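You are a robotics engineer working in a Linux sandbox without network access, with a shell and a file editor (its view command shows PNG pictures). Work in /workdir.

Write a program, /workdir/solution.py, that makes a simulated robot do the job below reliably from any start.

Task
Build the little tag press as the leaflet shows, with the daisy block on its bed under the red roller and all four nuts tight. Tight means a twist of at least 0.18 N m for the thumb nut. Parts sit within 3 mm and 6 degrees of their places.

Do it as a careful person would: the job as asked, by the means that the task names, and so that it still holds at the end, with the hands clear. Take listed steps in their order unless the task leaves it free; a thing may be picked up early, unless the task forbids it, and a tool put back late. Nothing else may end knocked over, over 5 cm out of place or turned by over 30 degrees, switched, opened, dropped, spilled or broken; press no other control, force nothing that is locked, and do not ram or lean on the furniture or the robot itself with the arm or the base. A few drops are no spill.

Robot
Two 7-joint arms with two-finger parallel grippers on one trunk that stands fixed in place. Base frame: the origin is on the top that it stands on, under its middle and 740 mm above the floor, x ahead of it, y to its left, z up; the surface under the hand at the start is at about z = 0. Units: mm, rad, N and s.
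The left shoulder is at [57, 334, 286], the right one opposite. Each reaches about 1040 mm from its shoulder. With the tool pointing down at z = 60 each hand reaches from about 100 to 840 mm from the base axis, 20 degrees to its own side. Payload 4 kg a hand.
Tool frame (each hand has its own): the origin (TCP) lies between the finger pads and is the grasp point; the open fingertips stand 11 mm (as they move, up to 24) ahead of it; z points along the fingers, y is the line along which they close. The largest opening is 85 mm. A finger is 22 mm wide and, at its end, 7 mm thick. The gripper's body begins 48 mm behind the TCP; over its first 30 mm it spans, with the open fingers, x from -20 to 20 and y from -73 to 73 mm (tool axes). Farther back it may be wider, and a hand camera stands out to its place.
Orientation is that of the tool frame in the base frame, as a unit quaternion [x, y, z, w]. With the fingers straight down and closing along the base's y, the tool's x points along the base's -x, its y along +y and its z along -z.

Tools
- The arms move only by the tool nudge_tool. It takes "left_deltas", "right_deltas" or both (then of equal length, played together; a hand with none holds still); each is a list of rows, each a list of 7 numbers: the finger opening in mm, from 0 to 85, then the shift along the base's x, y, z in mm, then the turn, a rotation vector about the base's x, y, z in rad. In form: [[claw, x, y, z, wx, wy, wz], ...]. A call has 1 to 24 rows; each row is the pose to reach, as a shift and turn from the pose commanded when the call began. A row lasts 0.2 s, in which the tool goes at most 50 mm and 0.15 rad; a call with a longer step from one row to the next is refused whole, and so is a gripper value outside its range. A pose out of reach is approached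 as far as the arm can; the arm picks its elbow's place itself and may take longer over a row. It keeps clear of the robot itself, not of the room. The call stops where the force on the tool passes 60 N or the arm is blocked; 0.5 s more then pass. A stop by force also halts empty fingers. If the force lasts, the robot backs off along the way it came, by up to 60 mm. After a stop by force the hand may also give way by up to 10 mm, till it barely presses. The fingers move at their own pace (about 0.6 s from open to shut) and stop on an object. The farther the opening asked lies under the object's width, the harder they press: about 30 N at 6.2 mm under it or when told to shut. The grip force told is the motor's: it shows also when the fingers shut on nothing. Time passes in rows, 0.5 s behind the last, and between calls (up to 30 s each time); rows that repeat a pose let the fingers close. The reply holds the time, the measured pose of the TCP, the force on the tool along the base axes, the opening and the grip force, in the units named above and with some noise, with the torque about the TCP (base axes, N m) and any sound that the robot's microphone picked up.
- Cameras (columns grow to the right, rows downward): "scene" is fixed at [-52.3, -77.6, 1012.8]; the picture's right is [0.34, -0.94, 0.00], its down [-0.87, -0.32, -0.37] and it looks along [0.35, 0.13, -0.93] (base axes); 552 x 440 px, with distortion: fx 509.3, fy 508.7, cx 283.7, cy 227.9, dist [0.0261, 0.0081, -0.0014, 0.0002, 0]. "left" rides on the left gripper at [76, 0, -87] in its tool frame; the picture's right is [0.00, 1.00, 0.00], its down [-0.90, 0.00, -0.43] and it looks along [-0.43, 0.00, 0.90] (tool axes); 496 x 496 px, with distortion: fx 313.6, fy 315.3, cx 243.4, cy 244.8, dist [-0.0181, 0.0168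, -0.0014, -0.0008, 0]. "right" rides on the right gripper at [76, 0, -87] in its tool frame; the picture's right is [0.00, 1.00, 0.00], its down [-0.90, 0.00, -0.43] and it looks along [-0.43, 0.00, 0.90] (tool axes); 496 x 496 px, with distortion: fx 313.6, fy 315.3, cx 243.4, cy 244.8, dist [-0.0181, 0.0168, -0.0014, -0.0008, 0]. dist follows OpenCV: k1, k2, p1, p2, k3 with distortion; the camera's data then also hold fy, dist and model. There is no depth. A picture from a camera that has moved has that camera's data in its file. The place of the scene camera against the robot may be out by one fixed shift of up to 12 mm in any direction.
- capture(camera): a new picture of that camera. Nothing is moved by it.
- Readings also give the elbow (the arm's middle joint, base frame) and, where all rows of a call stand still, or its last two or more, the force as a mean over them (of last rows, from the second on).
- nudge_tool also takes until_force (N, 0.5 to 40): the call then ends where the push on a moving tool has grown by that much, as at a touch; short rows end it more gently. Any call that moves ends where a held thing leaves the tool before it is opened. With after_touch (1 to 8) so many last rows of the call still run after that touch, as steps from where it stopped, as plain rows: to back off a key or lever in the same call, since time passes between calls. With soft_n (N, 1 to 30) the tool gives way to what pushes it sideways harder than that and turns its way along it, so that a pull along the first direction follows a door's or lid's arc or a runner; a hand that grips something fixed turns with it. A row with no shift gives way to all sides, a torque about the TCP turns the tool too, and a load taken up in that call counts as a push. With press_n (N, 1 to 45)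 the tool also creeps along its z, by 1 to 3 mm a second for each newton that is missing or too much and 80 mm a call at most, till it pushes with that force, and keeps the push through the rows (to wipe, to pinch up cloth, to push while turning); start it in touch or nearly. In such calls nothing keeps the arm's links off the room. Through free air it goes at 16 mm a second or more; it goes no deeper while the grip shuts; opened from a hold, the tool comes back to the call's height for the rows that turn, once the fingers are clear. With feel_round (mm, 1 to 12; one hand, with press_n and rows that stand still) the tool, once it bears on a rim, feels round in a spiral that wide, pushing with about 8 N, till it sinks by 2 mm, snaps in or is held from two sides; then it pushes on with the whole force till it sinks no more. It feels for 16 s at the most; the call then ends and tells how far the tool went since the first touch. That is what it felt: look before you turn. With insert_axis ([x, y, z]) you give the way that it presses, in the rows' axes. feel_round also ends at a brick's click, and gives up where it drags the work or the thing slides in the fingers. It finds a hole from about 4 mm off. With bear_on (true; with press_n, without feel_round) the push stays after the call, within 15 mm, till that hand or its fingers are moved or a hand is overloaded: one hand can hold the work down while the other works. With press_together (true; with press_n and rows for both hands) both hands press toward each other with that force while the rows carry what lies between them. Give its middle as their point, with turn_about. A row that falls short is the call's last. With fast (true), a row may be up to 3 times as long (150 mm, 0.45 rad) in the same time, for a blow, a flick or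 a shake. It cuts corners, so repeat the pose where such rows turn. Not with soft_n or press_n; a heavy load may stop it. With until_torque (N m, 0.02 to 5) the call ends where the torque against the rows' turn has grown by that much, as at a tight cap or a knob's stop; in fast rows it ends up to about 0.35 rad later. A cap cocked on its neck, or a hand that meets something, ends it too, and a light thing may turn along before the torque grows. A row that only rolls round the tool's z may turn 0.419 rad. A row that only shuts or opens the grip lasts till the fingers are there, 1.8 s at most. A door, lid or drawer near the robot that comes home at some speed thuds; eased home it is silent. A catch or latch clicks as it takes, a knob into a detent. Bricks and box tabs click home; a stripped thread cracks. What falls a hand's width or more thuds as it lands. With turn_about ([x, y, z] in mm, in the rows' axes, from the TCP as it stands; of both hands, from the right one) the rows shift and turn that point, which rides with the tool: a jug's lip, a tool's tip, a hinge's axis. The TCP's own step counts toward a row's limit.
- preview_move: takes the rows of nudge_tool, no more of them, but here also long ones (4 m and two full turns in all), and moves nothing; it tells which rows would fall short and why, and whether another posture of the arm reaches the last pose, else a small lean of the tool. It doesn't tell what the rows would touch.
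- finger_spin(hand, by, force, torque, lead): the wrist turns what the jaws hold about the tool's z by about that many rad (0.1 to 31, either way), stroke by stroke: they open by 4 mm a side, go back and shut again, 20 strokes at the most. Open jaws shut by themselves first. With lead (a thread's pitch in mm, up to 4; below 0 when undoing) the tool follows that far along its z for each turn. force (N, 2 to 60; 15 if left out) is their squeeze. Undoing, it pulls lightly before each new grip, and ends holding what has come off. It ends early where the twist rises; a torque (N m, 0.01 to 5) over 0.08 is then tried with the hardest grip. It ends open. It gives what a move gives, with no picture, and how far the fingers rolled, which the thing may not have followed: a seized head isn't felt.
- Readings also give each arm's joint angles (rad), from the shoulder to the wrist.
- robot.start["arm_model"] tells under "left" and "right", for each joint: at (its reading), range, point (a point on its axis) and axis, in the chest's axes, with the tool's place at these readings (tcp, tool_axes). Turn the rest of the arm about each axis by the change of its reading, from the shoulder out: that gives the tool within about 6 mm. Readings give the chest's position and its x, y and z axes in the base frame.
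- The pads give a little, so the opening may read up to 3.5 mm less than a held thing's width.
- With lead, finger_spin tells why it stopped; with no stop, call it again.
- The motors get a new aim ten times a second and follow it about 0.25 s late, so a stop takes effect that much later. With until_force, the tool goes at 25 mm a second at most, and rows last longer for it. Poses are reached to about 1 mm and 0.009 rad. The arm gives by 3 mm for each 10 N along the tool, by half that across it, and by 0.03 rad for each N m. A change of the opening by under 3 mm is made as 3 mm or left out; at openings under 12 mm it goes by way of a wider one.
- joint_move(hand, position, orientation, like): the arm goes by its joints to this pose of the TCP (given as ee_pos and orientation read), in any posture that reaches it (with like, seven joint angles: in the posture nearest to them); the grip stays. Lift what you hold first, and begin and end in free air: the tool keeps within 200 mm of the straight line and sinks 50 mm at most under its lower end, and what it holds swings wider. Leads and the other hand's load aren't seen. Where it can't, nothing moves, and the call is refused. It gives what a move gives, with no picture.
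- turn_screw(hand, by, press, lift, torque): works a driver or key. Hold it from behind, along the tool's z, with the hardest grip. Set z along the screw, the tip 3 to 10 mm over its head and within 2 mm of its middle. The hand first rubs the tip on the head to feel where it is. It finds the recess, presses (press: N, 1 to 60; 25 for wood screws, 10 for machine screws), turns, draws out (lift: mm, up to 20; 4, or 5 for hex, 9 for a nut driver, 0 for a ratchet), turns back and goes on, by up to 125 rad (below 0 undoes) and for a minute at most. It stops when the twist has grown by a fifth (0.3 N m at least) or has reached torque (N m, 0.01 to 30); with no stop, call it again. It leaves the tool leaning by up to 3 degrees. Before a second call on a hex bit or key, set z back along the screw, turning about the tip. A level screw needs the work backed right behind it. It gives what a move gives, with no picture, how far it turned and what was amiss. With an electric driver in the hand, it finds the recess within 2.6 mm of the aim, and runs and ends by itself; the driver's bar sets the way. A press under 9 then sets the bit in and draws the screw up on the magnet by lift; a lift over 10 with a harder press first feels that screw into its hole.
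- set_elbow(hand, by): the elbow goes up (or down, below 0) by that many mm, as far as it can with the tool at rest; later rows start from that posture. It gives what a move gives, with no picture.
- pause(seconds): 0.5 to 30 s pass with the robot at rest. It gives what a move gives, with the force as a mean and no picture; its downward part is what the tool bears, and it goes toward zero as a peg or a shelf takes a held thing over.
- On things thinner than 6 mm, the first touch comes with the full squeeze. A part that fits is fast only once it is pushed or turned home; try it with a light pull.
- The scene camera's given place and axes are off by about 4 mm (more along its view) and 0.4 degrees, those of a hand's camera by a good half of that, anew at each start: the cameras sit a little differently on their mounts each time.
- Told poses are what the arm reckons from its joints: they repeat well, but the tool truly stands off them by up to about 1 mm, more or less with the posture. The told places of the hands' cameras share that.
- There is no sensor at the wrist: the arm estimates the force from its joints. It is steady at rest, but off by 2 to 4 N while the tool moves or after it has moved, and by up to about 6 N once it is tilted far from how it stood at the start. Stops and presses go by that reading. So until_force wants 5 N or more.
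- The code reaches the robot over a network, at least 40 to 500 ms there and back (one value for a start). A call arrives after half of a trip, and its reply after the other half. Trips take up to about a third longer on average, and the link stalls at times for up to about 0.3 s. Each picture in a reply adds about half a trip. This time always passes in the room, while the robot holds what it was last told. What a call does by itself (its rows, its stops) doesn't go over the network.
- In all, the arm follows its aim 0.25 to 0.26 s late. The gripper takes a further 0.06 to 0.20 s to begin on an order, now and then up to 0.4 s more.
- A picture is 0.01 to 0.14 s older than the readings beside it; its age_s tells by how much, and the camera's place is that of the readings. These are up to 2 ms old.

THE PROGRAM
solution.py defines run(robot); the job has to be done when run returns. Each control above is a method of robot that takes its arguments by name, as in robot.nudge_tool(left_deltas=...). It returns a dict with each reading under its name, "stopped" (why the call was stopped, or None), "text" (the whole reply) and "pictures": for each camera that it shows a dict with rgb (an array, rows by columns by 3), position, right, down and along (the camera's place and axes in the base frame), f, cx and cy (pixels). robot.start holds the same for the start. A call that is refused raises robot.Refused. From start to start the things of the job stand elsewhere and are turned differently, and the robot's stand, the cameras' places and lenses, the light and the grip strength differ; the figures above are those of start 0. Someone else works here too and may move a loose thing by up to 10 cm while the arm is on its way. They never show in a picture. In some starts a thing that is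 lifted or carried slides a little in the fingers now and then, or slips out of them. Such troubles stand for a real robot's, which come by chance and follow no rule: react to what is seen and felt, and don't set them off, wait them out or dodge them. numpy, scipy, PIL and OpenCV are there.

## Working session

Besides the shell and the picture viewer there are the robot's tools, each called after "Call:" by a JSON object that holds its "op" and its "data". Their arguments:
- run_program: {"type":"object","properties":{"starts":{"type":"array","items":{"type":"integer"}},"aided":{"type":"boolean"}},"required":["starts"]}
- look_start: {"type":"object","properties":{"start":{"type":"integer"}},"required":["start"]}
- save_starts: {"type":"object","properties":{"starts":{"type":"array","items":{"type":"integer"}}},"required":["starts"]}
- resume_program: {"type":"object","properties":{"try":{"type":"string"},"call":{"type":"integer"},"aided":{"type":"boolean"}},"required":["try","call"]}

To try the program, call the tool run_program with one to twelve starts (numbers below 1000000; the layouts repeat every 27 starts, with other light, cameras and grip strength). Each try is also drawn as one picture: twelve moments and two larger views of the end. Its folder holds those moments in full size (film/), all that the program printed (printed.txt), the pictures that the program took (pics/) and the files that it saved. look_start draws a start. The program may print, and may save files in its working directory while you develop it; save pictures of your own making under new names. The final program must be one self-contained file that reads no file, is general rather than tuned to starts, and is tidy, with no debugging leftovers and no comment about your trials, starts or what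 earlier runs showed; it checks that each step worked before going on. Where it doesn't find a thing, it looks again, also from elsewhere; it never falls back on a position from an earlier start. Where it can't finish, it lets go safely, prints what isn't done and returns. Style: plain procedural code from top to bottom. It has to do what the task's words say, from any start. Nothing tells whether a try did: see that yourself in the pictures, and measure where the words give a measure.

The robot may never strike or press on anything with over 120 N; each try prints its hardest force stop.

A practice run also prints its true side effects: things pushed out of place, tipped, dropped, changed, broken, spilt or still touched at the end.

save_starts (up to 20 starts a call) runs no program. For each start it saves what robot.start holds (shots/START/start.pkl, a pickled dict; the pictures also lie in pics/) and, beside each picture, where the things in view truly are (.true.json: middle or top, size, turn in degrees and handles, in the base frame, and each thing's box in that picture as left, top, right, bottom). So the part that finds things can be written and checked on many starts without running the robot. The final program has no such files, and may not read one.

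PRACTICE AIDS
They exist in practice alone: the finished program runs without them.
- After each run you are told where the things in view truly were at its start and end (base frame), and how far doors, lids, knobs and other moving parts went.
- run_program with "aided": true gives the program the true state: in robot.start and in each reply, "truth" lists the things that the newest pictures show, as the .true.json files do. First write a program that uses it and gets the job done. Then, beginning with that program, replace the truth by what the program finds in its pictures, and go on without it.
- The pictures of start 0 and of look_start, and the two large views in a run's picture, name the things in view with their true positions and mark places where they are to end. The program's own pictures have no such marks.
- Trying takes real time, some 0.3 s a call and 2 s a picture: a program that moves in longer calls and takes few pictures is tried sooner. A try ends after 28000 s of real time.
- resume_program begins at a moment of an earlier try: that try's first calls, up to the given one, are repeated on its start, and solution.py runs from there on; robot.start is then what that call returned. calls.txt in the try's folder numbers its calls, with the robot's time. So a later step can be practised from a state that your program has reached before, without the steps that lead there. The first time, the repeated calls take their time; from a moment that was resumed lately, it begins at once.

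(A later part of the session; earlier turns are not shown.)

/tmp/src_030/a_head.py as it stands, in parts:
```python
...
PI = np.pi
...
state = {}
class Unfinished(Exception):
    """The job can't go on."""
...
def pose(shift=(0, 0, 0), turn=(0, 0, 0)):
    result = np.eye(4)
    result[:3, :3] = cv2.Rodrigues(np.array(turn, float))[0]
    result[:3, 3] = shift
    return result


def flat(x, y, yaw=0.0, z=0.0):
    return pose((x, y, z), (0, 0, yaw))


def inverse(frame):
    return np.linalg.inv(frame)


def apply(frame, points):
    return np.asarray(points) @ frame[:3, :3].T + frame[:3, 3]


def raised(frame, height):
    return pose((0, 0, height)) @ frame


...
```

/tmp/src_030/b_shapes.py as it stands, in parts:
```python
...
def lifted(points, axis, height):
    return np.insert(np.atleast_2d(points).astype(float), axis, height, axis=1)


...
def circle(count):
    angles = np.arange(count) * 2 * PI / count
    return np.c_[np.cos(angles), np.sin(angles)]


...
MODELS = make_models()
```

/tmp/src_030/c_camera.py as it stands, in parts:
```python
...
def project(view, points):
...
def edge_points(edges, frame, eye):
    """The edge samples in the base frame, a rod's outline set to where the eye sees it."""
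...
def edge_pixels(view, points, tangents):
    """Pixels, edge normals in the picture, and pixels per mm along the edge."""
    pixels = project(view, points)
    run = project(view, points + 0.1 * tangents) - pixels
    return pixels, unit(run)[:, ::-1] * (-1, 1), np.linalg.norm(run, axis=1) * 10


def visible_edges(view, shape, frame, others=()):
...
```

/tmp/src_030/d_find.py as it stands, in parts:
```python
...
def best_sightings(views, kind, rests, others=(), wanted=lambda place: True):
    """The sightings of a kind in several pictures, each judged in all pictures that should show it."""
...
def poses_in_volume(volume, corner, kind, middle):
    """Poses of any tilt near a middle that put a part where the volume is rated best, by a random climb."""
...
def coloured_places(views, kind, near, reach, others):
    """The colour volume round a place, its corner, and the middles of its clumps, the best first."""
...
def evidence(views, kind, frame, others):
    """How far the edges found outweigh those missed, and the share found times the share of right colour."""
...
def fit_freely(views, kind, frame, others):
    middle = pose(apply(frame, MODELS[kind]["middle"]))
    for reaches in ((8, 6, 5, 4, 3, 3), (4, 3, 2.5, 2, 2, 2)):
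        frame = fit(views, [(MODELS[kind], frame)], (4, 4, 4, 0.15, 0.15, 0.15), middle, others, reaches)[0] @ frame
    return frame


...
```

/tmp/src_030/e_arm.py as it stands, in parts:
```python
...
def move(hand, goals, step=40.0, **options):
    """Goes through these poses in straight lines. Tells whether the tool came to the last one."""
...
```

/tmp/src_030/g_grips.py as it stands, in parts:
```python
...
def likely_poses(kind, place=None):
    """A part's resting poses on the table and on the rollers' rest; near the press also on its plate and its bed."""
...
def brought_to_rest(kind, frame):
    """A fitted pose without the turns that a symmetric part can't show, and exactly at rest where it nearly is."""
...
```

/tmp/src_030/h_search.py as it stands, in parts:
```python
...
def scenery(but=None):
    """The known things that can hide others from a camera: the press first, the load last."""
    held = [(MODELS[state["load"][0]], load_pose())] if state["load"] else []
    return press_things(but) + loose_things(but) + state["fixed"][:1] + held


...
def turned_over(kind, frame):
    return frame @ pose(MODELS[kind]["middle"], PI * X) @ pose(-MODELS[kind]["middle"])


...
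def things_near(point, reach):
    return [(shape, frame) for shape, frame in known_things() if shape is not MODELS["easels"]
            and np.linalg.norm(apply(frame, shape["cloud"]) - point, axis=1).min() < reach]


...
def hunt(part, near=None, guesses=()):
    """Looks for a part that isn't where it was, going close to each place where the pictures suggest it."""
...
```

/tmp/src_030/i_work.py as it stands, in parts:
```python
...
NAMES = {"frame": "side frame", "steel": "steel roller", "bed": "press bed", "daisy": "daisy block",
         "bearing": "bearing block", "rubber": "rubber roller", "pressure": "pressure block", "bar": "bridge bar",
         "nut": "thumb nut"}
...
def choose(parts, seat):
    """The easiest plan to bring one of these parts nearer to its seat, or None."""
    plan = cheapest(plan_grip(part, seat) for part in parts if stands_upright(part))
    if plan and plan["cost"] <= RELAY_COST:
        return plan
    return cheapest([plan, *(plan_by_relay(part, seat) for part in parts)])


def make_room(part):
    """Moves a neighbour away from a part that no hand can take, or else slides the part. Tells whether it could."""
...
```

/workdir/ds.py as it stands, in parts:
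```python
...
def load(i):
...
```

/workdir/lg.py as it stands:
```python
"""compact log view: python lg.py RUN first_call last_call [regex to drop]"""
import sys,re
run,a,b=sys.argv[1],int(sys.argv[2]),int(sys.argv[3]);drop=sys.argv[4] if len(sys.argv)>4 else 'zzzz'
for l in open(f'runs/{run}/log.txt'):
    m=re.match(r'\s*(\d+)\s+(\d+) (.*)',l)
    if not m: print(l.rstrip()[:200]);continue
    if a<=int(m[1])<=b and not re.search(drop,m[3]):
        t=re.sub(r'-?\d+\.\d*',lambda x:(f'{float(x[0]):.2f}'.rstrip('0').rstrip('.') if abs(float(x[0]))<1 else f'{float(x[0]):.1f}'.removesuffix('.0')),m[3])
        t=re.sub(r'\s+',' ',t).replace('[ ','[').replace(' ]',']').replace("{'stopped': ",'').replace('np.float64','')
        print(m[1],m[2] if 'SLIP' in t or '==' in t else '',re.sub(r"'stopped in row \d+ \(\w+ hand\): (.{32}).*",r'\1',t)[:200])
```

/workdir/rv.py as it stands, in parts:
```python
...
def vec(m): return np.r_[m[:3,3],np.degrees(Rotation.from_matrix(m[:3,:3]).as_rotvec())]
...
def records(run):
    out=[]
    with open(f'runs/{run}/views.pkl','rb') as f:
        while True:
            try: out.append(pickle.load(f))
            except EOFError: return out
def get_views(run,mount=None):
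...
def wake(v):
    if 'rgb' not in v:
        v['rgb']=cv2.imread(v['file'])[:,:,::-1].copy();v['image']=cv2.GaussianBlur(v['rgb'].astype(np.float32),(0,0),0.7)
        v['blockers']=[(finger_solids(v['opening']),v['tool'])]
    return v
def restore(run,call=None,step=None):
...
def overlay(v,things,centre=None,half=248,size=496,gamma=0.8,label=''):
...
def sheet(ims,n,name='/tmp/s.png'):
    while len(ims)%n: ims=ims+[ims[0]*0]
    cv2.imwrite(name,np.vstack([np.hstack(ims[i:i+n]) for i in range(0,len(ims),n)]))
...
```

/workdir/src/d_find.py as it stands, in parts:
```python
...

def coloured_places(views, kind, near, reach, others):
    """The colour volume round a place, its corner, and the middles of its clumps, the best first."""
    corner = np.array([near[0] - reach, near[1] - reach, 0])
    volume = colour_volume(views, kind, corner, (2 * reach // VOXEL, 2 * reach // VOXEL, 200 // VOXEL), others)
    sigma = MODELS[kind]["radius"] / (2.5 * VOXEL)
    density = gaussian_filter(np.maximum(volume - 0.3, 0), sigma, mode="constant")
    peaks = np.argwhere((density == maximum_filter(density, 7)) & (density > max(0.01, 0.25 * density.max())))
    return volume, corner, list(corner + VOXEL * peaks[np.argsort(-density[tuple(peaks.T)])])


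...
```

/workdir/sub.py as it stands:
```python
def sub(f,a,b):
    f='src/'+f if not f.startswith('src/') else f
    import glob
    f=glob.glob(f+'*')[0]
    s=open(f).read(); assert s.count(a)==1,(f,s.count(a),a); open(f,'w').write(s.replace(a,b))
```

View /tmp/s.png

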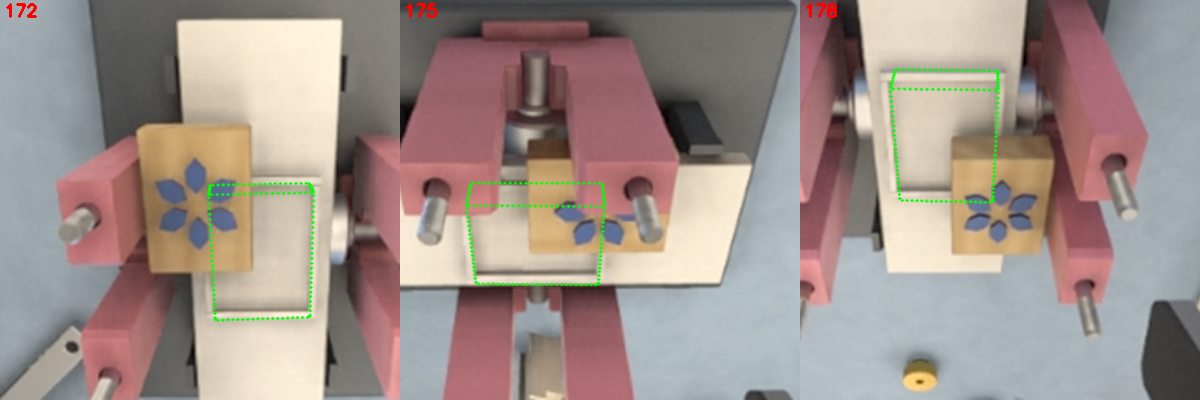

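```bash
cd /workdir && export OMP_NUM_THREADS=1 OPENBLAS_NUM_THREADS=1; cat src/c_camera.py | sed -n 1,175p; cat > /tmp/a.py <<'E'
from rv import *
import time
run='030_start121';V=get_views(run)
restore(run,178)
for p in state['parts']:
    if p['kind']=='daisy': p['pose']=None
views=[wake(V[c]) for c in (172,175,178)]
place=np.array([317,34,75.])
others=things_near(place,170)
T=flat(317,34,PI/2,66)
print(evidence(views,'daisy',T,others));F=fit_freely(views,'daisy',T,others);print(vec(F),evidence(views,'daisy',F,others))
print([(round(m,2),vec(f).round()) for m,f in best_sightings(views,'daisy',likely_poses('daisy',place),scenery(),lambda s:np.linalg.norm(s-place)<80)])
vol,corner,cl=coloured_places(views,'daisy',place,112,others);print(cl[:4])
for g in poses_in_volume(vol,corner,'daisy',cl[0]): print(vec(g).round(),vec(fit_freely(views,'daisy',g,others)).round())
E
python /tmp/a.py
```

```text
# ---------------------------------------------------------------- cameras and edge fitting

MOUNT = np.array([[0, -0.90264, -0.43040, 75.8], [1, 0, 0, 0], [0, -0.43040, 0.90264, -86.3], [0, 0, 0, 1]])
PAD_EDGES = [((11, 49.5, -23), (11, 49.5, 3), 12), ((11, 44.4, -23), (11, 44.4, 3), 12),
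             ((9.5, 45, 10.6), (9.5, 48, 10.6), 8), ((11, 45, -25.7), (11, 48.3, -25.7), 6),
             ((-4, 42.5, 11.05), (4, 42.5, 11.05), 10), ((-10.25, 42.5, -10), (-10.25, 42.5, 2), 10)]


def fingertip(opening):
    """How far the fingertips stand ahead of the TCP."""
    return np.interp(opening, (0, 16, 30, 45, 56, 66, 74, 85), (24, 23.8, 23, 21.3, 19.3, 17, 14.7, 11))


def finger_solids(opening):
    """The fingers as they hide things from their hand's camera, in the tool frame."""
    inner, tip = opening / 2, fingertip(opening)
    pieces = [box((-22, 22), (-40, 40), (-70, -46), 1e3)]
    for a in BOTH:
        pieces += [box((-12, 12), (a * (inner - 0.4), a * (inner + 9)), (tip - 39, tip + 0.8), 1e3),
                   box((-9, 9), (a * (inner + 7), a * (inner + 16)), (tip - 39, tip - 4), 1e3),
                   box((-20, 20), (a * (inner * 0.6), a * 75), (-70, tip - 41), 1e3)]
    return {"solids": [piece[0][0] for piece in pieces]}


def make_view(picture, camera):
    return {"rgb": picture["rgb"], "camera": camera, "focal": np.array([picture["f"], picture["fy"]]),
            "centre": np.array([picture["cx"], picture["cy"]]), "dist": np.array(picture["dist"], float),
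            "image": cv2.GaussianBlur(picture["rgb"].astype(np.float32), (0, 0), 0.7), "blockers": []}


def hand_view(picture, position, opening, mount):
    tool = np.eye(4)
    axes = np.column_stack([picture["right"], picture["down"], picture["along"]]) @ MOUNT[:3, :3].T
    tool[:3, :3], tool[:3, 3] = Rotation.from_matrix(axes).as_matrix(), position
    view = make_view(picture, tool @ mount)
    view.update(tool=tool, opening=opening, blockers=[(finger_solids(opening), tool)])
    return view


def project(view, points):
    local = (np.asarray(points) - view["camera"][:3, 3]) @ view["camera"][:3, :3]
    depth = np.maximum(local[..., 2], 1.0)
    x, y = local[..., 0] / depth, local[..., 1] / depth
    k1, k2, p1, p2 = view["dist"][:4]
    square = np.minimum(x * x + y * y, 4.0)
    gain = 1 + k1 * square + k2 * square ** 2
    bent = np.stack([x * gain + 2 * p1 * x * y + p2 * (square + 2 * x * x),
                     y * gain + 2 * p2 * x * y + p1 * (square + 2 * y * y)], -1)
    return bent * view["focal"] + view["centre"]


def on_level(view, pixels, height):
    """Where the rays through these pixels meet the level plane at that height."""
    matrix = np.array([[view["focal"][0], 0, view["centre"][0]], [0, view["focal"][1], view["centre"][1]], [0, 0, 1]])
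    straight = cv2.undistortPoints(np.reshape(pixels, (-1, 1, 2)).astype(float), matrix, view["dist"])[:, 0]
    rays = np.c_[straight, np.ones(len(straight))] @ view["camera"][:3, :3].T
    eye = view["camera"][:3, 3]
    return eye + rays * ((height - eye[2]) / np.minimum(rays[:, 2:], -0.02))


def in_picture(view, pixels, border=3):
    return np.all((pixels >= border) & (pixels < np.array(view["rgb"].shape[1::-1]) - border), axis=-1)


def sample(image, pixels):
    pixels = np.asarray(pixels, np.float32)
    return cv2.remap(image, pixels[..., 0], pixels[..., 1], cv2.INTER_CUBIC, borderMode=cv2.BORDER_REPLICATE)


def hidden(points, eye, things):
    """Which points are hidden from the eye by these (model, pose) pairs."""
    result = np.zeros(len(points), bool)
    for shape, frame in things:
        back = inverse(frame)
        local, local_eye = apply(back, points), apply(back, eye)
        for planes, _ in shape["solids"]:
            at_point = planes[:, 3:] - 0.12 - planes[:, :3] @ local.T
            at_eye = (planes[:, 3] - 0.12 - planes[:, :3] @ local_eye)[:, None]
            rate = at_point - at_eye
            along = at_point / np.where(np.abs(rate) < 1e-9, 1e-9, rate)
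            result |= np.where(rate < 0, along, 0).max(0).clip(0) < np.where(rate >= 0, along, 1).min(0).clip(None, 1)
    return result


def silhouette(view, things):
    """A mask of the pixels that these (model, pose) pairs cover."""
    mask = np.zeros(view["rgb"].shape[:2], np.uint8)
    for shape, frame in things:
        for _, corners in shape["solids"]:
            corners = apply(frame, corners)
            depth = (corners - view["camera"][:3, 3]) @ view["camera"][:3, 2] - 20
            if depth.min() < 0:
                front, back = np.nonzero(np.outer(depth > 0, depth <= 0))
                part = (depth[front] / (depth[front] - depth[back]))[:, None]
                corners = np.vstack([corners[depth > 0], corners[front] + part * (corners[back] - corners[front])])
            if len(corners):
                pixels = np.round(np.clip(project(view, corners), -9000, 9000) * 4).astype(np.int32)
                cv2.fillConvexPoly(mask, cv2.convexHull(pixels), 1, shift=2)
    return mask


def edge_points(edges, frame, eye):
    """The edge samples in the base frame, a rod's outline set to where the eye sees it."""
    points, tangents, radius = apply(frame, edges[:, :3]), edges[:, 3:6] @ frame[:3, :3].T, edges[:, 12:]
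    toward = eye - points
    toward -= tangents * (toward * tangents).sum(1, keepdims=True)
    sine = radius / np.maximum(np.linalg.norm(toward, axis=1, keepdims=True), 20)
    toward = unit(toward)
    return points + radius * (np.sqrt(1 - sine ** 2) * np.cross(tangents, toward) + sine * toward), tangents


def edge_pixels(view, points, tangents):
    """Pixels, edge normals in the picture, and pixels per mm along the edge."""
    pixels = project(view, points)
    run = project(view, points + 0.1 * tangents) - pixels
    return pixels, unit(run)[:, ::-1] * (-1, 1), np.linalg.norm(run, axis=1) * 10


def visible_edges(view, shape, frame, others=()):
    edges, eye = shape["edges"], view["camera"][:3, 3]
    points, tangents = edge_points(edges, frame, eye)
    pixels, _, stretch = edge_pixels(view, points, tangents)
    scale = view["focal"][0] / np.linalg.norm(points - eye, axis=1)
    keep = in_picture(view, pixels) & (stretch > 0.2 * scale)
    keep[keep] = ~hidden(points[keep], eye, [(shape, frame), *others, *view["blockers"]])
    return edges[keep]


def nearest_edge(view, pixels, normals, reach):
    """For each sample: how far along its normal the picture has an edge, and how strong that is."""
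    steps = np.arange(-reach - 1.5, reach + 1.51, 0.5)
    line = pixels[:, None] + steps[None, :, None] * normals[:, None]
    sideways = (normals[:, ::-1] * (-1, 1))[:, None]
    profile = sum(sample(view["image"], line + k * sideways) for k in (-1, 0, 1)) / 3
    slope = np.linalg.norm(profile[:, 2:] - profile[:, :-2], axis=2)
    before, here, after, steps = slope[:, :-2], slope[:, 1:-1], slope[:, 2:], steps[2:-2]
    peaks = (here >= before) & (here > after) & (here > 2.5)
    merit = np.where(peaks, np.sqrt(here) * np.exp(-0.5 * (steps / reach) ** 2), 0)
    best = (np.arange(len(pixels)), merit.argmax(1))
    offset = steps[best[1]] + 0.25 * (before - after)[best] / np.minimum((before - 2 * here + after)[best], -1e-6)
    return np.where(peaks[best], offset, reach), np.where(peaks[best], here[best], 0)


def crowded(pixels, normals):
    """Which samples have a second edge running so close by that the two blur into one."""
    one, other = cKDTree(pixels).query_pairs(4, output_type="ndarray").T
    apart = np.abs(((pixels[one] - pixels[other]) * normals[one]).sum(1))
    close = (np.abs((normals[one] * normals[other]).sum(1)) > 0.9) & (apart > 0.7) & (apart < 2.6)
    result = np.zeros(len(pixels), bool)
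    result[one[close]] = result[other[close]] = True
    return result


def edge_errors(view, seen, things, axes, reach):
    """For the seen edge samples: how their pixels move with the axes, their offsets, weights, and which are found."""
    eye, along = view["camera"][:3, 3], view["camera"][:3, 2]
    samples = [edge_points(edges, frame, eye) for edges, (_, frame) in zip(seen, things)]
    points, tangents = (np.vstack(column) for column in zip(*samples))
    pixels, normals, _ = edge_pixels(view, points, tangents)
    offset, strength = nearest_edge(view, pixels, normals, reach)
    trust = np.minimum(strength / 15, 1) ** 2 / (1 + (offset / (0.3 * reach)) ** 2)
    if reach <= 3:
        trust[crowded(pixels, normals)] *= 0.15
    depth = ((points - eye) @ along)[:, None]
    across = normals @ view["camera"][:3, :2].T
    slope = view["focal"][0] / depth * (across - along * ((points - eye) * across).sum(1, keepdims=True) / depth)
    rows = np.c_[slope @ axes[:3, :3], np.cross(points - axes[:3, 3], slope) @ axes[:3, :3]]
    return rows, offset, trust, (np.abs(offset) < 0.9) & (strength > 4)


def fit(views, things, spread, axes=None, others=(), reaches=(6, 4, 3, 2, 2, 1.5)):
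    """Moves (model, pose) pairs as one body till their edges lie on those in the pictures.

    spread is how far they may be off along and about the axes. Returns the motion, the share of the
    visible edge samples that were found, and the number of those samples.
(222.0, np.float64(0.8827371446822101))
[317.10124771  34.61981404  65.81661602   0.72472522  -1.45693698  89.57441378] (227.0, np.float64(0.8862690058479532))
[]
[array([317.,  50.,  76.]), array([285.,  -2.,  68.]), array([333.,  22.,  40.])]
[316.  36.  67. -91.  98.  36.] [319.  33.  67. -98.  94.  36.]
[ 318.   33.   66.  -89. -108.  -57.] [ 318.   32.   69.  -96. -100.  -54.]
[ 319.   34.   67.  -91. -100.  -67.] [ 318.   32.   70.  -96. -101.  -54.]
[317.  39.  69. -74.  81.  45.] [317.  38.  67. -76.  81.  51.]
[313.  40.  68. -54. 101.  60.] [313.  40.  66. -60.  94.  56.]
[318.  35.  66. -88. -93. -70.] [317.  37.  62. -82. -83. -61.]
[319.  29.  38.  62.  65. -74.] [322.  29.  39.  71.  68. -64.]
[317.  37.  67. -87.  87.  29.] [319.  33.  66. -94.  85.  34.]
[316.  36.  71. -87.  91.  32.] [319.  32.  70. -98.  91.  36.]
[ 318.   34.   67. -100.   98.   37.] [ 318.   33.   67. -102.   97.   42.]
[ 317.   35.   67. -101.   88.   24.] [320.  34.  65. -93.  85.  33.]
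[316.  33.  70.  70. -72. -69.] [314.  35.  63.  73. -73. -68.]
[316.  35.  73. -99.  98.  11.] [ 317.   34.   75. -112.  108.    9.]
[317.  52.  61.  47.  45. -69.] [318.  54.  65.  52.  48. -70.]
[315.  33.  65.  63. -66. -72.] [314.  35.  63.  73. -72. -67.]
[320.  45.  58.  31. -45.  80.] [320.  44.  59.  37. -47.  85.]
```

```bash
cd /workdir && export OMP_NUM_THREADS=1 OPENBLAS_NUM_THREADS=1; cat sub.py; sed -n 175,200p src/c_camera.py; cat > /tmp/e.py <<'E'
from sub import sub
sub('d_','''def coloured_places(''','''def edge_maps(view):
    """For each of a few directions, how clearly the picture has an edge across it: from -1 to 1."""
    if "edge maps" not in view:
        slopes = np.stack([cv2.Sobel(view["image"], -1, *order, scale=1 / 8) for order in ((1, 0), (0, 1))], 3)
        steepness = np.linalg.norm(slopes @ np.float32(circle(12)[:6].T), axis=2)
        clear = np.clip((steepness - np.roll(steepness, 3, 2)) / 2.5 - 1, -1, 1)
        view["edge maps"] = gaussian_filter(clear, (1, 1, 0))
    return view["edge maps"]


def poses_on_edges(views, kind, rests, middle, others):
    """Resting poses near a middle whose edges best meet those in the pictures, whatever their colours."""
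    shape, rated = MODELS[kind], []
    shifts = lifted(np.mgrid[-18:19:3, -18:19:3].reshape(2, -1).T, 2, 0)
    for rest in rests:
        *offset, height = apply(rest, shape["middle"])
        standing = abs(rest[2, 2]) > 0.9
        yaws = [0] if kind == "nut" and standing else np.arange(0, PI if standing else 2 * PI, 3.5 / shape["radius"])
        for yaw in yaws if abs(height - middle[2]) < 24 else ():
            frame, ratings = flat(*middle[:2], yaw) @ pose((*np.negative(offset), 0)) @ rest, np.zeros(len(shifts))
            for view in views:
                points, tangents = edge_points(visible_edges(view, shape, frame, others), frame, view["camera"][:3, 3])
                normals = edge_pixels(view, points, tangents)[1]
                ways = np.round(np.arctan2(normals[:, 1], normals[:, 0]) * 6 / PI).astype(int) % 6
                pixels = np.round(project(view, points + shifts[:, None])).astype(int)
                pixels = pixels.clip(0, np.array(view["rgb"].shape[1::-1]) - 1)
                ratings += edge_maps(view)[pixels[..., 1], pixels[..., 0], ways].sum(1)
            rated.append((ratings.max(), pose(shifts[ratings.argmax()]) @ frame))
    return [frame for _, frame in sorted(rated, key=lambda entry: -entry[0])[:8]]


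def coloured_places(''')
E
python /tmp/e.py; cat > /tmp/a.py <<'E'
from rv import *
import time
for run,call,cs,kind,place in (('030_start121',178,(172,175,178),'daisy',(317,50,76)),('030_start122',418,(411,414,418),'pressure',(278.6,-59.3,36))):
    V=get_views(run);restore(run,call)
    views=[wake(V[c]) for c in cs];place=np.array(place,float);others=things_near(place,170)
    t=time.time();G=poses_on_edges(views,kind,likely_poses(kind,place),place,others);print(time.time()-t)
    for g in G:
        f=brought_to_rest(kind,fit_freely(views,kind,g,others));print(vec(g).round(),vec(f).round(),np.round(evidence(views,kind,f,others),2))
E
python /tmp/a.py
```

```text
def sub(f,a,b):
    f='src/'+f if not f.startswith('src/') else f
    import glob
    f=glob.glob(f+'*')[0]
    s=open(f).read(); assert s.count(a)==1,(f,s.count(a),a); open(f,'w').write(s.replace(a,b))
    visible edge samples that were found, and the number of those samples.
    """
    axes = pose(things[0][1][:3, 3]) if axes is None else axes
    change, motion, weights = np.zeros(6), np.eye(4), 1 / np.array(spread, float) ** 2
    for step, reach in enumerate(reaches):
        moved = [(shape, motion @ frame) for shape, frame in things]
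        if step in (0, 3):
            seen = [[visible_edges(view, *thing, [*moved[:k], *moved[k + 1:], *others])
                     for k, thing in enumerate(moved)] for view in views]
        errors = [edge_errors(view, edges, moved, axes, reach)
                  for view, edges in zip(views, seen) if sum(map(len, edges)) >= 12]
        if not errors:
            return motion, 0.0, 0
        rows, offset, trust, found = map(np.concatenate, zip(*errors))
        change += np.linalg.solve(rows.T @ (rows * trust[:, None]) + np.diag(weights),
                                  rows.T @ (trust * offset) - weights * change)
        motion = axes @ pose(change[:3], change[3:]) @ inverse(axes)
    return motion, float(found.mean()), len(found)


def best_fit(views, things, starts, spread, axes, others, enough=1.0):
    """Fits from several starts, given as motions along the axes, since near edges can be taken for each other.

    Returns the best share of edges found, and the motion that gives it.
    """
    fits = []
2.232475996017456
[ 317.   35.   80. -130.  125.    0.] [ 317.   34.   79. -127.  127.   -0.] [167.5    0.93]
[317.  35.  62.   0.   0.  92.] [317.  35.  66.   1.   1. -90.] [230.5   0.9]
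[ 317.   35.   79. -123.  132.    0.] [ 317.   35.   79. -127.  128.    0.] [170.5    0.94]
[317.  35.  62.   0.   0.  86.] [317.  35.  66.   1.   1. -90.] [228.     0.89]
[ 320.   35.   79. -136.  118.    0.] [ 317.   34.   79. -127.  127.   -0.] [167.5    0.93]
[323.  41.  80.   0. 180.   0.] [ 323.   40.   79. -180.    1.   -0.] [37.5   0.57]
[317.  44.  87.  69.  70. -69.] [317.  44.  87.  69.  70. -69.] [-38.5    0.31]
[ 323.   41.   80. -180.    3.    0.] [ 323.   40.   79. -180.    1.   -0.] [38.    0.57]
2.0246336460113525
[ 290.  -55.   27.  -34. -107.  107.] [ 290.  -55.   27.  -34. -107.  107.] [58.    0.64]
[298. -80.  15. -88.  55.  88.] [296. -81.  14. -87.  69.  87.] [-42.5    0.33]
[ 305.  -65.   15.  115.   23. -115.] [ 303.  -63.   15.  111.   29. -111.] [-65.     0.26]
[289. -63.  15.  48.  80. -48.] [288. -64.  12.  44.  79. -60.] [-45.     0.32]
[ 306.  -69.   15.  121.   13. -121.] [ 302.  -67.    9.  114.   27. -126.] [-46.5    0.32]
[291. -62.  15.  55.  77. -55.] [289. -64.  12.  47.  76. -60.] [-40.5    0.34]
[285. -62.  16.   0.   0. 144.] [285. -63.  16.  -0.   0. -34.] [-26.     0.44]
[ 291.  -59.   27.  -42. -101.  101.] [ 290.  -56.   27.  -34. -107.  107.] [57.    0.64]
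```

```bash
cd /workdir && export OMP_NUM_THREADS=1 OPENBLAS_NUM_THREADS=1; cat > /tmp/ev.py <<'E'
from rv import *
import time,os
runs=sorted(r[5:] for r in glob.glob('runs/02[256]_*')+glob.glob('runs/030_*'))[int(sys.argv[1])::2]
out=[]
for run in runs:
    if not glob.glob(f'runs/{run}/pics/*'): continue
    V=get_views(run);R=[r for r in records(run) if r['tag']=='identify' and r['things']]
    groups=[]
    for r in R:
        if groups and np.allclose(groups[-1][0]['things'][0][1],r['things'][0][1]): groups[-1].append(r)
        else: groups.append([r])
    for g in groups:
        call=max(r['call'] for r in g)
        try: restore(run,call)
        except Exception as e: continue
        state.update(press=g[0]['press'],parts=g[0]['parts'],load=None)
        kind,old=g[0]['things'][0];place=apply(old,MODELS[kind]['middle']);views=[wake(V[r['call']]) for r in g];others=things_near(place,170)
        t=time.time();twins=[apply(f,MODELS[kind]['middle']) for s,f in others if s is MODELS[kind]]
        F=[brought_to_rest(kind,fit_freely(views,kind,f,others)) for f in poses_on_edges(views,kind,likely_poses(kind,place),place,others)]
        rated=sorted(((*evidence(views,kind,f,others),f) for f in F if all(np.linalg.norm(apply(f,MODELS[kind]['middle'])-w)>12 for w in twins)),key=lambda e:-e[0])
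        new=next((e for e in rated if e[1]>0.55),None);eo=evidence(views,kind,old,others)
        out.append(dict(run=run,calls=[r['call'] for r in g],kind=kind,old=(*eo,old),new=new,t=time.time()-t))
        for v in views:
            for k in ('rgb','image','tones','edge maps'): v.pop(k,None)
    pickle.dump(out,open(f'/tmp/ev{sys.argv[1]}.pkl','wb'))
E
(python /tmp/ev.py 0 > /tmp/ev0.txt 2>&1 & python /tmp/ev.py 1 > /tmp/ev1.txt 2>&1; wait); cat /tmp/ev?.txt | tail
```

```text
(no output)
```

```bash
cd /workdir && export OMP_NUM_THREADS=1 OPENBLAS_NUM_THREADS=1; cat > /tmp/a.py <<'E'
from rv import *
O=pickle.load(open('/tmp/ev0.pkl','rb'))+pickle.load(open('/tmp/ev1.pkl','rb'))
print(len(O),'t',np.percentile([o['t'] for o in O],[50,90,100]))
ims=[];n=0
for o in O:
    eo,co,fo=o['old'];k=o['kind']
    if o['new'] is None: n+=co>0.55;continue
    en,cn,fn=o['new']
    d=cKDTree(apply(fo,MODELS[k]['corners'])).query(apply(fn,MODELS[k]['corners']))[0].max()
    if (co<=0.55 or en>eo) and d>(3 if k not in('nut','steel','rubber') else 5):
        print(o['run'],o['calls'],k,'old',round(eo),round(co,2),vec(fo).round(),'new',round(en),round(cn,2),vec(fn).round())
        V=get_views(o['run']);m=apply(fn,MODELS[k]['middle'])
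        ims+=[overlay(V[c],[(k,fn)],m,half=30+1.4*MODELS[k]['radius'],size=250,label=o['run'][-3:]+' '+str(c)) for c in (o['calls']*3)[:3]]
print('old only',n)
sheet(ims,6)
E
python /tmp/a.py
```

```text
251 t [2.38401127 4.27754784 9.07799459]
022_start24 [518, 522, 525] bar old 96 0.7 [ 369. -113.    2.    9.    4.  -97.] new 179 0.85 [ 369. -113.    0.   -0.   -0.   83.]
026_start91 [482, 485, 492] nut old 14 0.58 [292. 129.  62. -29.  34. -95.] new 70 0.88 [298. 129.  62.  -0.  -0. 156.]
026_start91 [612, 616, 619] nut old 43 0.63 [301. 141.  81. -25. 174. -25.] new 105 0.91 [302. 136.  61. -16.  -1.   6.]
026_start96 [657, 660, 663] bar old 62 0.62 [404. 348.   4. -64.  -2.   5.] new 242 0.98 [ 403.  352.    0.    0.    0. -174.]
026_start96 [814, 820, 823] bar old 125 0.75 [603. 435.   0.  -0.   0. -26.] new 236 0.97 [597. 438.   0.  -0.   0. -26.]
030_start125 [299, 306, 312] steel old 65 0.6 [ 140.  304.   15.    0.    0. -137.] new 84 0.6 [144. 301.  10.  -2.   4.  46.]
030_start125 [398, 405, 407] steel old 51 0.58 [140. 303.  15.  -0.   0.  43.] new 70 0.6 [145. 299.  15.  -0.   0.  44.]
030_start127 [379, 382, 389] bar old 103 0.72 [352. 262.   0.  -0.  -0. 117.] new 212 0.95 [355. 257.   0.  -0.  -0. 117.]
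030_start133 [412, 419, 422] bar old 72 0.64 [ 205. -289.    0.   -0.   -0.   23.] new 218 0.93 [ 211. -286.    0.   -0.   -0.   24.]
022_start9 [502, 505, 509] bar old 46 0.59 [ 106. -148.    3.  -66.   14.  -22.] new 244 0.97 [ 108. -144.    0.   -0.   -0.  155.]
030_start120 [213, 216, 219] daisy old 71 0.67 [295. -86.  82. 107. 124. -18.] new 164 0.8 [295. -90.  62.  -0.   0. -81.]
old only 14
```

View /tmp/s.png

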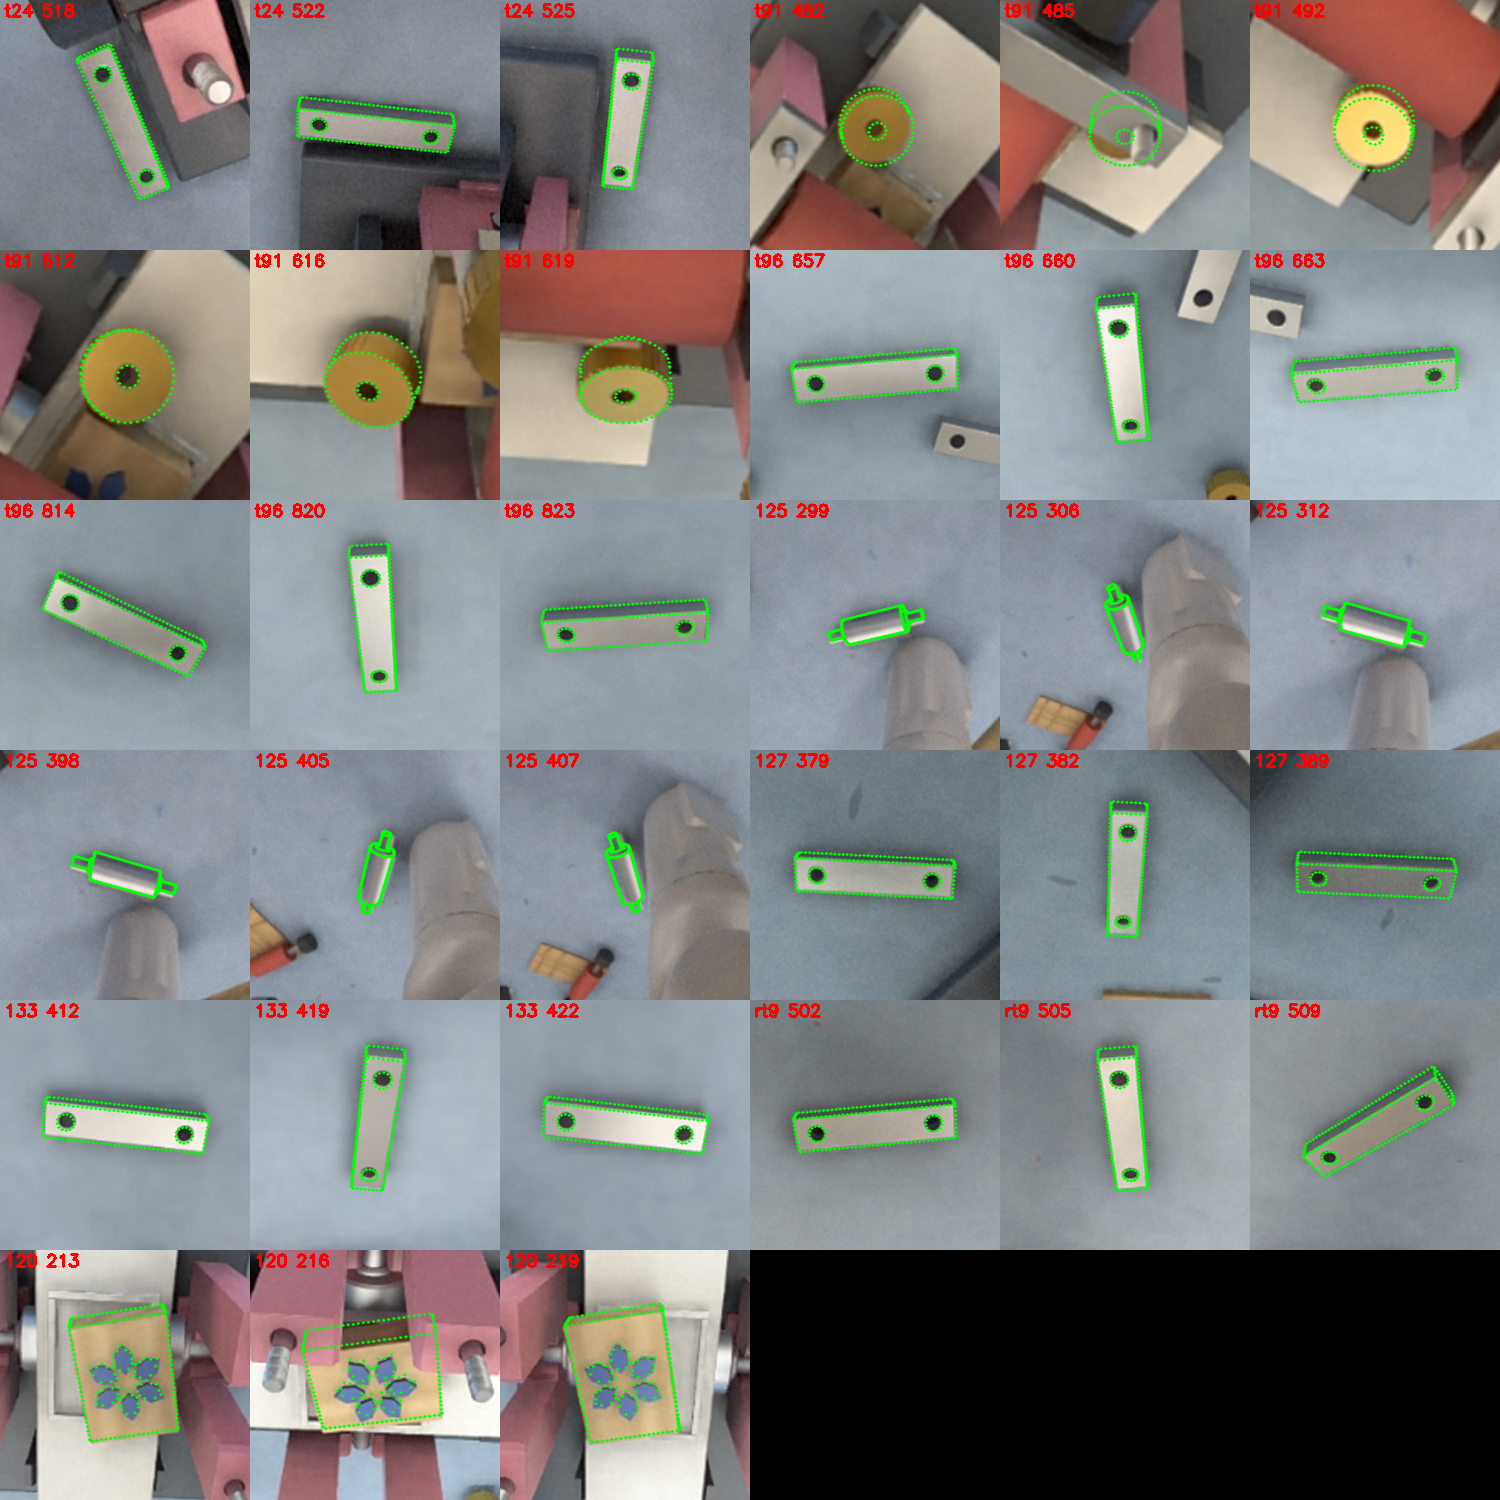

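```bash
cd /workdir && export OMP_NUM_THREADS=1 OPENBLAS_NUM_THREADS=1; cat > /tmp/e.py <<'E'
from sub import sub
sub('h_','''    for clump in sorted(clumps[:4], key=lambda clump: np.linalg.norm(clump - place))[:2]:
        guesses += poses_in_volume(volume, corner, kind, clump)
    guesses += [turned_over(kind, frame) for frame in guesses]
''','''    clumps = sorted(clumps[:4], key=lambda clump: np.linalg.norm(clump - place))[:2]
    for clump in clumps:
        guesses += poses_in_volume(volume, corner, kind, clump)
    guesses += [turned_over(kind, frame) for frame in guesses]
    for spot in [place, *(clump for clump in clumps if np.linalg.norm(clump - place) > 9)]:
        guesses += poses_on_edges(views, kind, likely_poses(kind, spot), spot, others)
''')
sub('g_','''levels += [16] + [62] * any(''','''levels += [16] + [62, 66] * any(''')
sub('g_','''    for rest in likely_poses(kind, middle):
        height = apply(rest, shape["middle"])[2]
''','''    rests = [(apply(rest, shape["middle"])[2], rest) for rest in likely_poses(kind, middle)]
    for height, rest in sorted(rests, key=lambda entry: abs(entry[0] - middle[2])):
''')
# firmer on later attempts
sub('i_','''    for aside in (0, 0, 1.2, -1.2):
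''','''    for aside, firmer in ((0, 0), (0, 3), (1.2, 4), (-1.2, 5)):
''')
sub('i_','''        all(move(hand, [raised(goal, height)], step=step, until_force=force) for height, step, force in stages)
''','''        for height, step, force in stages:
            if not move(hand, [raised(goal, height)], step=step, until_force=force + firmer):
                break
''')
# a part on the press goes first
sub('i_','''        plan = choose(parts, seat)
        if plan is None:
            if not any(make_room(part) for part in parts):
                raise Unfinished(f"no hand can take a {NAMES[kind]}")
''','''        plan = choose([part for part in parts if on_press(part)], seat) or choose(parts, seat)
        if plan is None:
            if not any(make_room(part) for part in parts):
                second_looks += 1
                if second_looks > 2:
                    raise Unfinished(f"no hand can take a {NAMES[kind]}")
                hunt(parts[0], parts[0]["pose"][:3, 3], [parts[0]["pose"]])
''')
sub('i_','''    """Puts one part of this kind into this seat. Returns that part."""
''','''    """Puts one part of this kind into this seat, first any that has fallen onto the press. Returns that part."""
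    second_looks = 0
''')
sub('i_','''def first_seat(part):''','''def on_press(part):
    corners = apply(inverse(state["press"]) @ part["pose"], MODELS[part["kind"]]["cloud"])
    return np.all(np.abs(corners[:, :2]) < MODELS["base"]["half"][:2], axis=1).any()


def first_seat(part):''')
E
python /tmp/e.py; python lg.py 030_start120 800 1000 'TRUTH|load|elbow|gauge|hover|clumps|press \[' | cut -c1-210
```

```text
800  at grip [-0.3 -0.32 -0.83 -0.17 -0.2 0.16] [0.5 -1.8 1.5]
801  gripped 26.1 30
806  TEST DROP [-145.7 32 60.1 -16.2 -1.7 -19.8]
807 1552 SLIPPED [245.8 -231.1 60.3] None}
809  way left 6 228
811  way left 11 218.2
814  hunt nut 2 [(0.58, [242, -252, 13, -48, -96, 96]), (0.32, [230, -261, 15, 0, -180, -0])]
814  way left 7 203.4
816  way left 29 140
823  way left 11 162
826  identify nut 36 [(124, (0.82), [240, -251, 13, -48, -95, 95]), (124, (0.82), [241, -251, 13, -48, -95, 95]), (123, (0.81), [241, -251, 13, -48, -95, 95])]
826 1585 == plan nut left 75.5 [240.5 -251.4 12.8 -48.4 -94.8 94.8] [0 -13.2 10 -69.3 69.3 69.3] [243.5 -283.8 12.8 -80.9 46.7 -46.7]
826  way left 18 134.8
831  confirm nut [0.45 0 -0.99 0 -0.19 -0] 0.91 0.8
832  at grip [-0.91 0.33 0.22 -0.14 0.07 0.09] [1.7 -1.5 2]
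833  gripped 25 29.4
836  way left 23 74
843  set down [0.55 0.06 -0.44 -0.32 0.01 0.21]
846 1630 == plan nut left 44 [243.5 -283.8 12.8 -80.9 46.7 -46.7] [0 -13.8 23.6 -94.2 -94.2 -49] [370 80 0 0 0 150]
846  way left 20 96
851  confirm nut [0.49 0 2.5 -0 0.32 -0] 0.83 0.77
852  at grip [0.81 0.52 0.37 -0.34 -0.05 0.07] [-0.9 0.7 1.9]
853  gripped 25.4 29.7
856  way left 22 162
864  move ends the force on the tool changed by
864  set down [-0.79 -0.16 2.8 0 0.12 0.01]
867 1671 == plan nut left 0.4 [370 80 0 0 0 150] [0 0 27.2 127.3 -127.3 0] False
867  way left 20 97.2
872  confirm nut [-0.4 -0.78 -0 0 0 2.3] 0.92 0.86
873  at grip [-0.05 0.4 0.07 -0.18 0.29 -0.03] [-0.4 -0.4 0.9]
874  gripped 25.4 30.2
877  way left 10 190.3
887  move ends the force on the tool changed by
887  down [-0.08 0.63 6.6 -0.13 0.14 -0.12] [-2.2 0.5 0.9]
892  in seat nut [-0.04 0.16 5.7 -2.2 -0.54 0] 0.92
892  ######## step 16 nut cpu 262
892 1715 == slide nut right [225.9 20 6.3 -89.7 19.9 -19.4] [228.2 29.5 42.5 121.2 121.2 -12.2] [-26.8 64.7 0]
892  way left 43 430
894  way right 37 429.7
899  move ends the force on the tool changed by
900  move ends None} [-1.1 -0.37 23.4 -0.08 -0.08 0.01]
900  slid [63.3 -27.2 2.7 -0.47 0.26 0.21] [0.3 0.5 0.7]
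903  way right 11 217.8
906  hunt nut 2 [(0.64, [226, 52, 15, -0, 180, -0]), (0.51, [226, 54, -0, -0, -0, 0])]
906  way right 7 203.4
908  way right 11 129.7
911  way right 11 125.8
914  identify nut 40 [(159, 0.93, [226, 51, 15, -45, 174, 0]), (159, 0.93, [226, 51, 15, -57, 171, 0]), (159, 0.93, [226, 51, 15, -79, 162, 0])]
914 1766 == plan nut right 132.5 [225.7 50.6 15 -44.5 174.4 0] [0 -0 -11.2 -0 0 90] [210 160 15 -90 155.9 0]
914  way right 14 126.1
918  confirm nut [-0.28 0.76 0 -0 -0 -2.3] 0.9 0.8
919  at grip [0.03 -0.15 -0.23 0.1 -0.06 0.08] [-0.4 0.6 1.5]
920  gripped 25.7 29.8
923  way right 9 74
927  set down [-0.13 0.68 -0.19 -0.32 0.24 -0.34]
930 1801 == plan nut right 93.5 [210 160 15 -90 155.9 0] [0 -13.8 -8.6 -42.9 42.9 82.4] [376.5 -343.8 12.8 -80.9 -46.7 46.7]
930  way right 15 96
934  confirm nut [-0.07 0.74 0 -0 -0 -0] 0.85 0.83
935  at grip [0.46 -0.67 -0.28 0.1 -0.18 0.1] [0.6 -0.5 2]
936  gripped 25.7 29.4
939  way right 32 184
946  set down [0.17 0.4 -0.14 -0.08 0.33 -0.24]
949 1838 == plan nut left 46 [376.5 -343.8 12.8 -80.9 -46.7 46.7] [0 -10.8 26.6 -107.3 107.3 33.8] [250 -280 0 0 0 120]
949  way right 17 430
950  way left 64 429.9
953  confirm nut [-0.63 0 -2.1 -0 1.4 0] 0.86 0.81
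954  at grip [0.02 0.73 -0.39 -0.12 -0.11 -0.34] [-0.4 -0.2 0.2]
955  gripped 25.4 30
958  by the joints [1.7, 1.1, 0.44, 1.5, -1.6, -0.4, 0.65]
960  REFUSED joint_move it found no way there; nothing moved
961  REFUSED joint_move it found no way there; nothing moved
961  put away
961  by the joints [1.4, 0.57, 0.02, 1.2, -2.2, -0.9, 1.9]
963  REFUSED joint_move it found no way there; nothing moved
964  REFUSED joint_move it found no way there; nothing moved
964  by the joints [1.4, 0.57, 0.02, 1.2, -2.2, -0.9, 1.9]
966  REFUSED joint_move it found no way there; nothing moved
967  REFUSED joint_move it found no way there; nothing moved
967  by the joints [1.4, 0.57, 0.02, 1.2, -2.2, -0.91, 1.9]
969  REFUSED joint_move it found no way there; nothing moved
970  REFUSED joint_move it found no way there; nothing moved
970  by the joints [1.4, 0.57, 0.02, 1.2, -2.2, -0.91, 1.9]
972  REFUSED joint_move it found no way there; nothing moved
973  REFUSED joint_move it found no way there; nothing moved
973  by the joints [1.4, 0.57, 0.02, 1.2, -2.2, -0.91, 1.9]
975  REFUSED joint_move it found no way there; nothing moved
976  REFUSED joint_move it found no way there; nothing moved
983  by the joints [1.8, 1, 0.43, 1.7, -1.5, -0.46, 0.53]
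985  way left 10 410
987  way left 17 214.7
992  hunt nut 2 [(0.5, [380, -345, 13, -81, -46, 46]), (0.32, [367, -337, 0, -0, -0, -0])]
992  way left 4 202.8
994  way left 29 140
```

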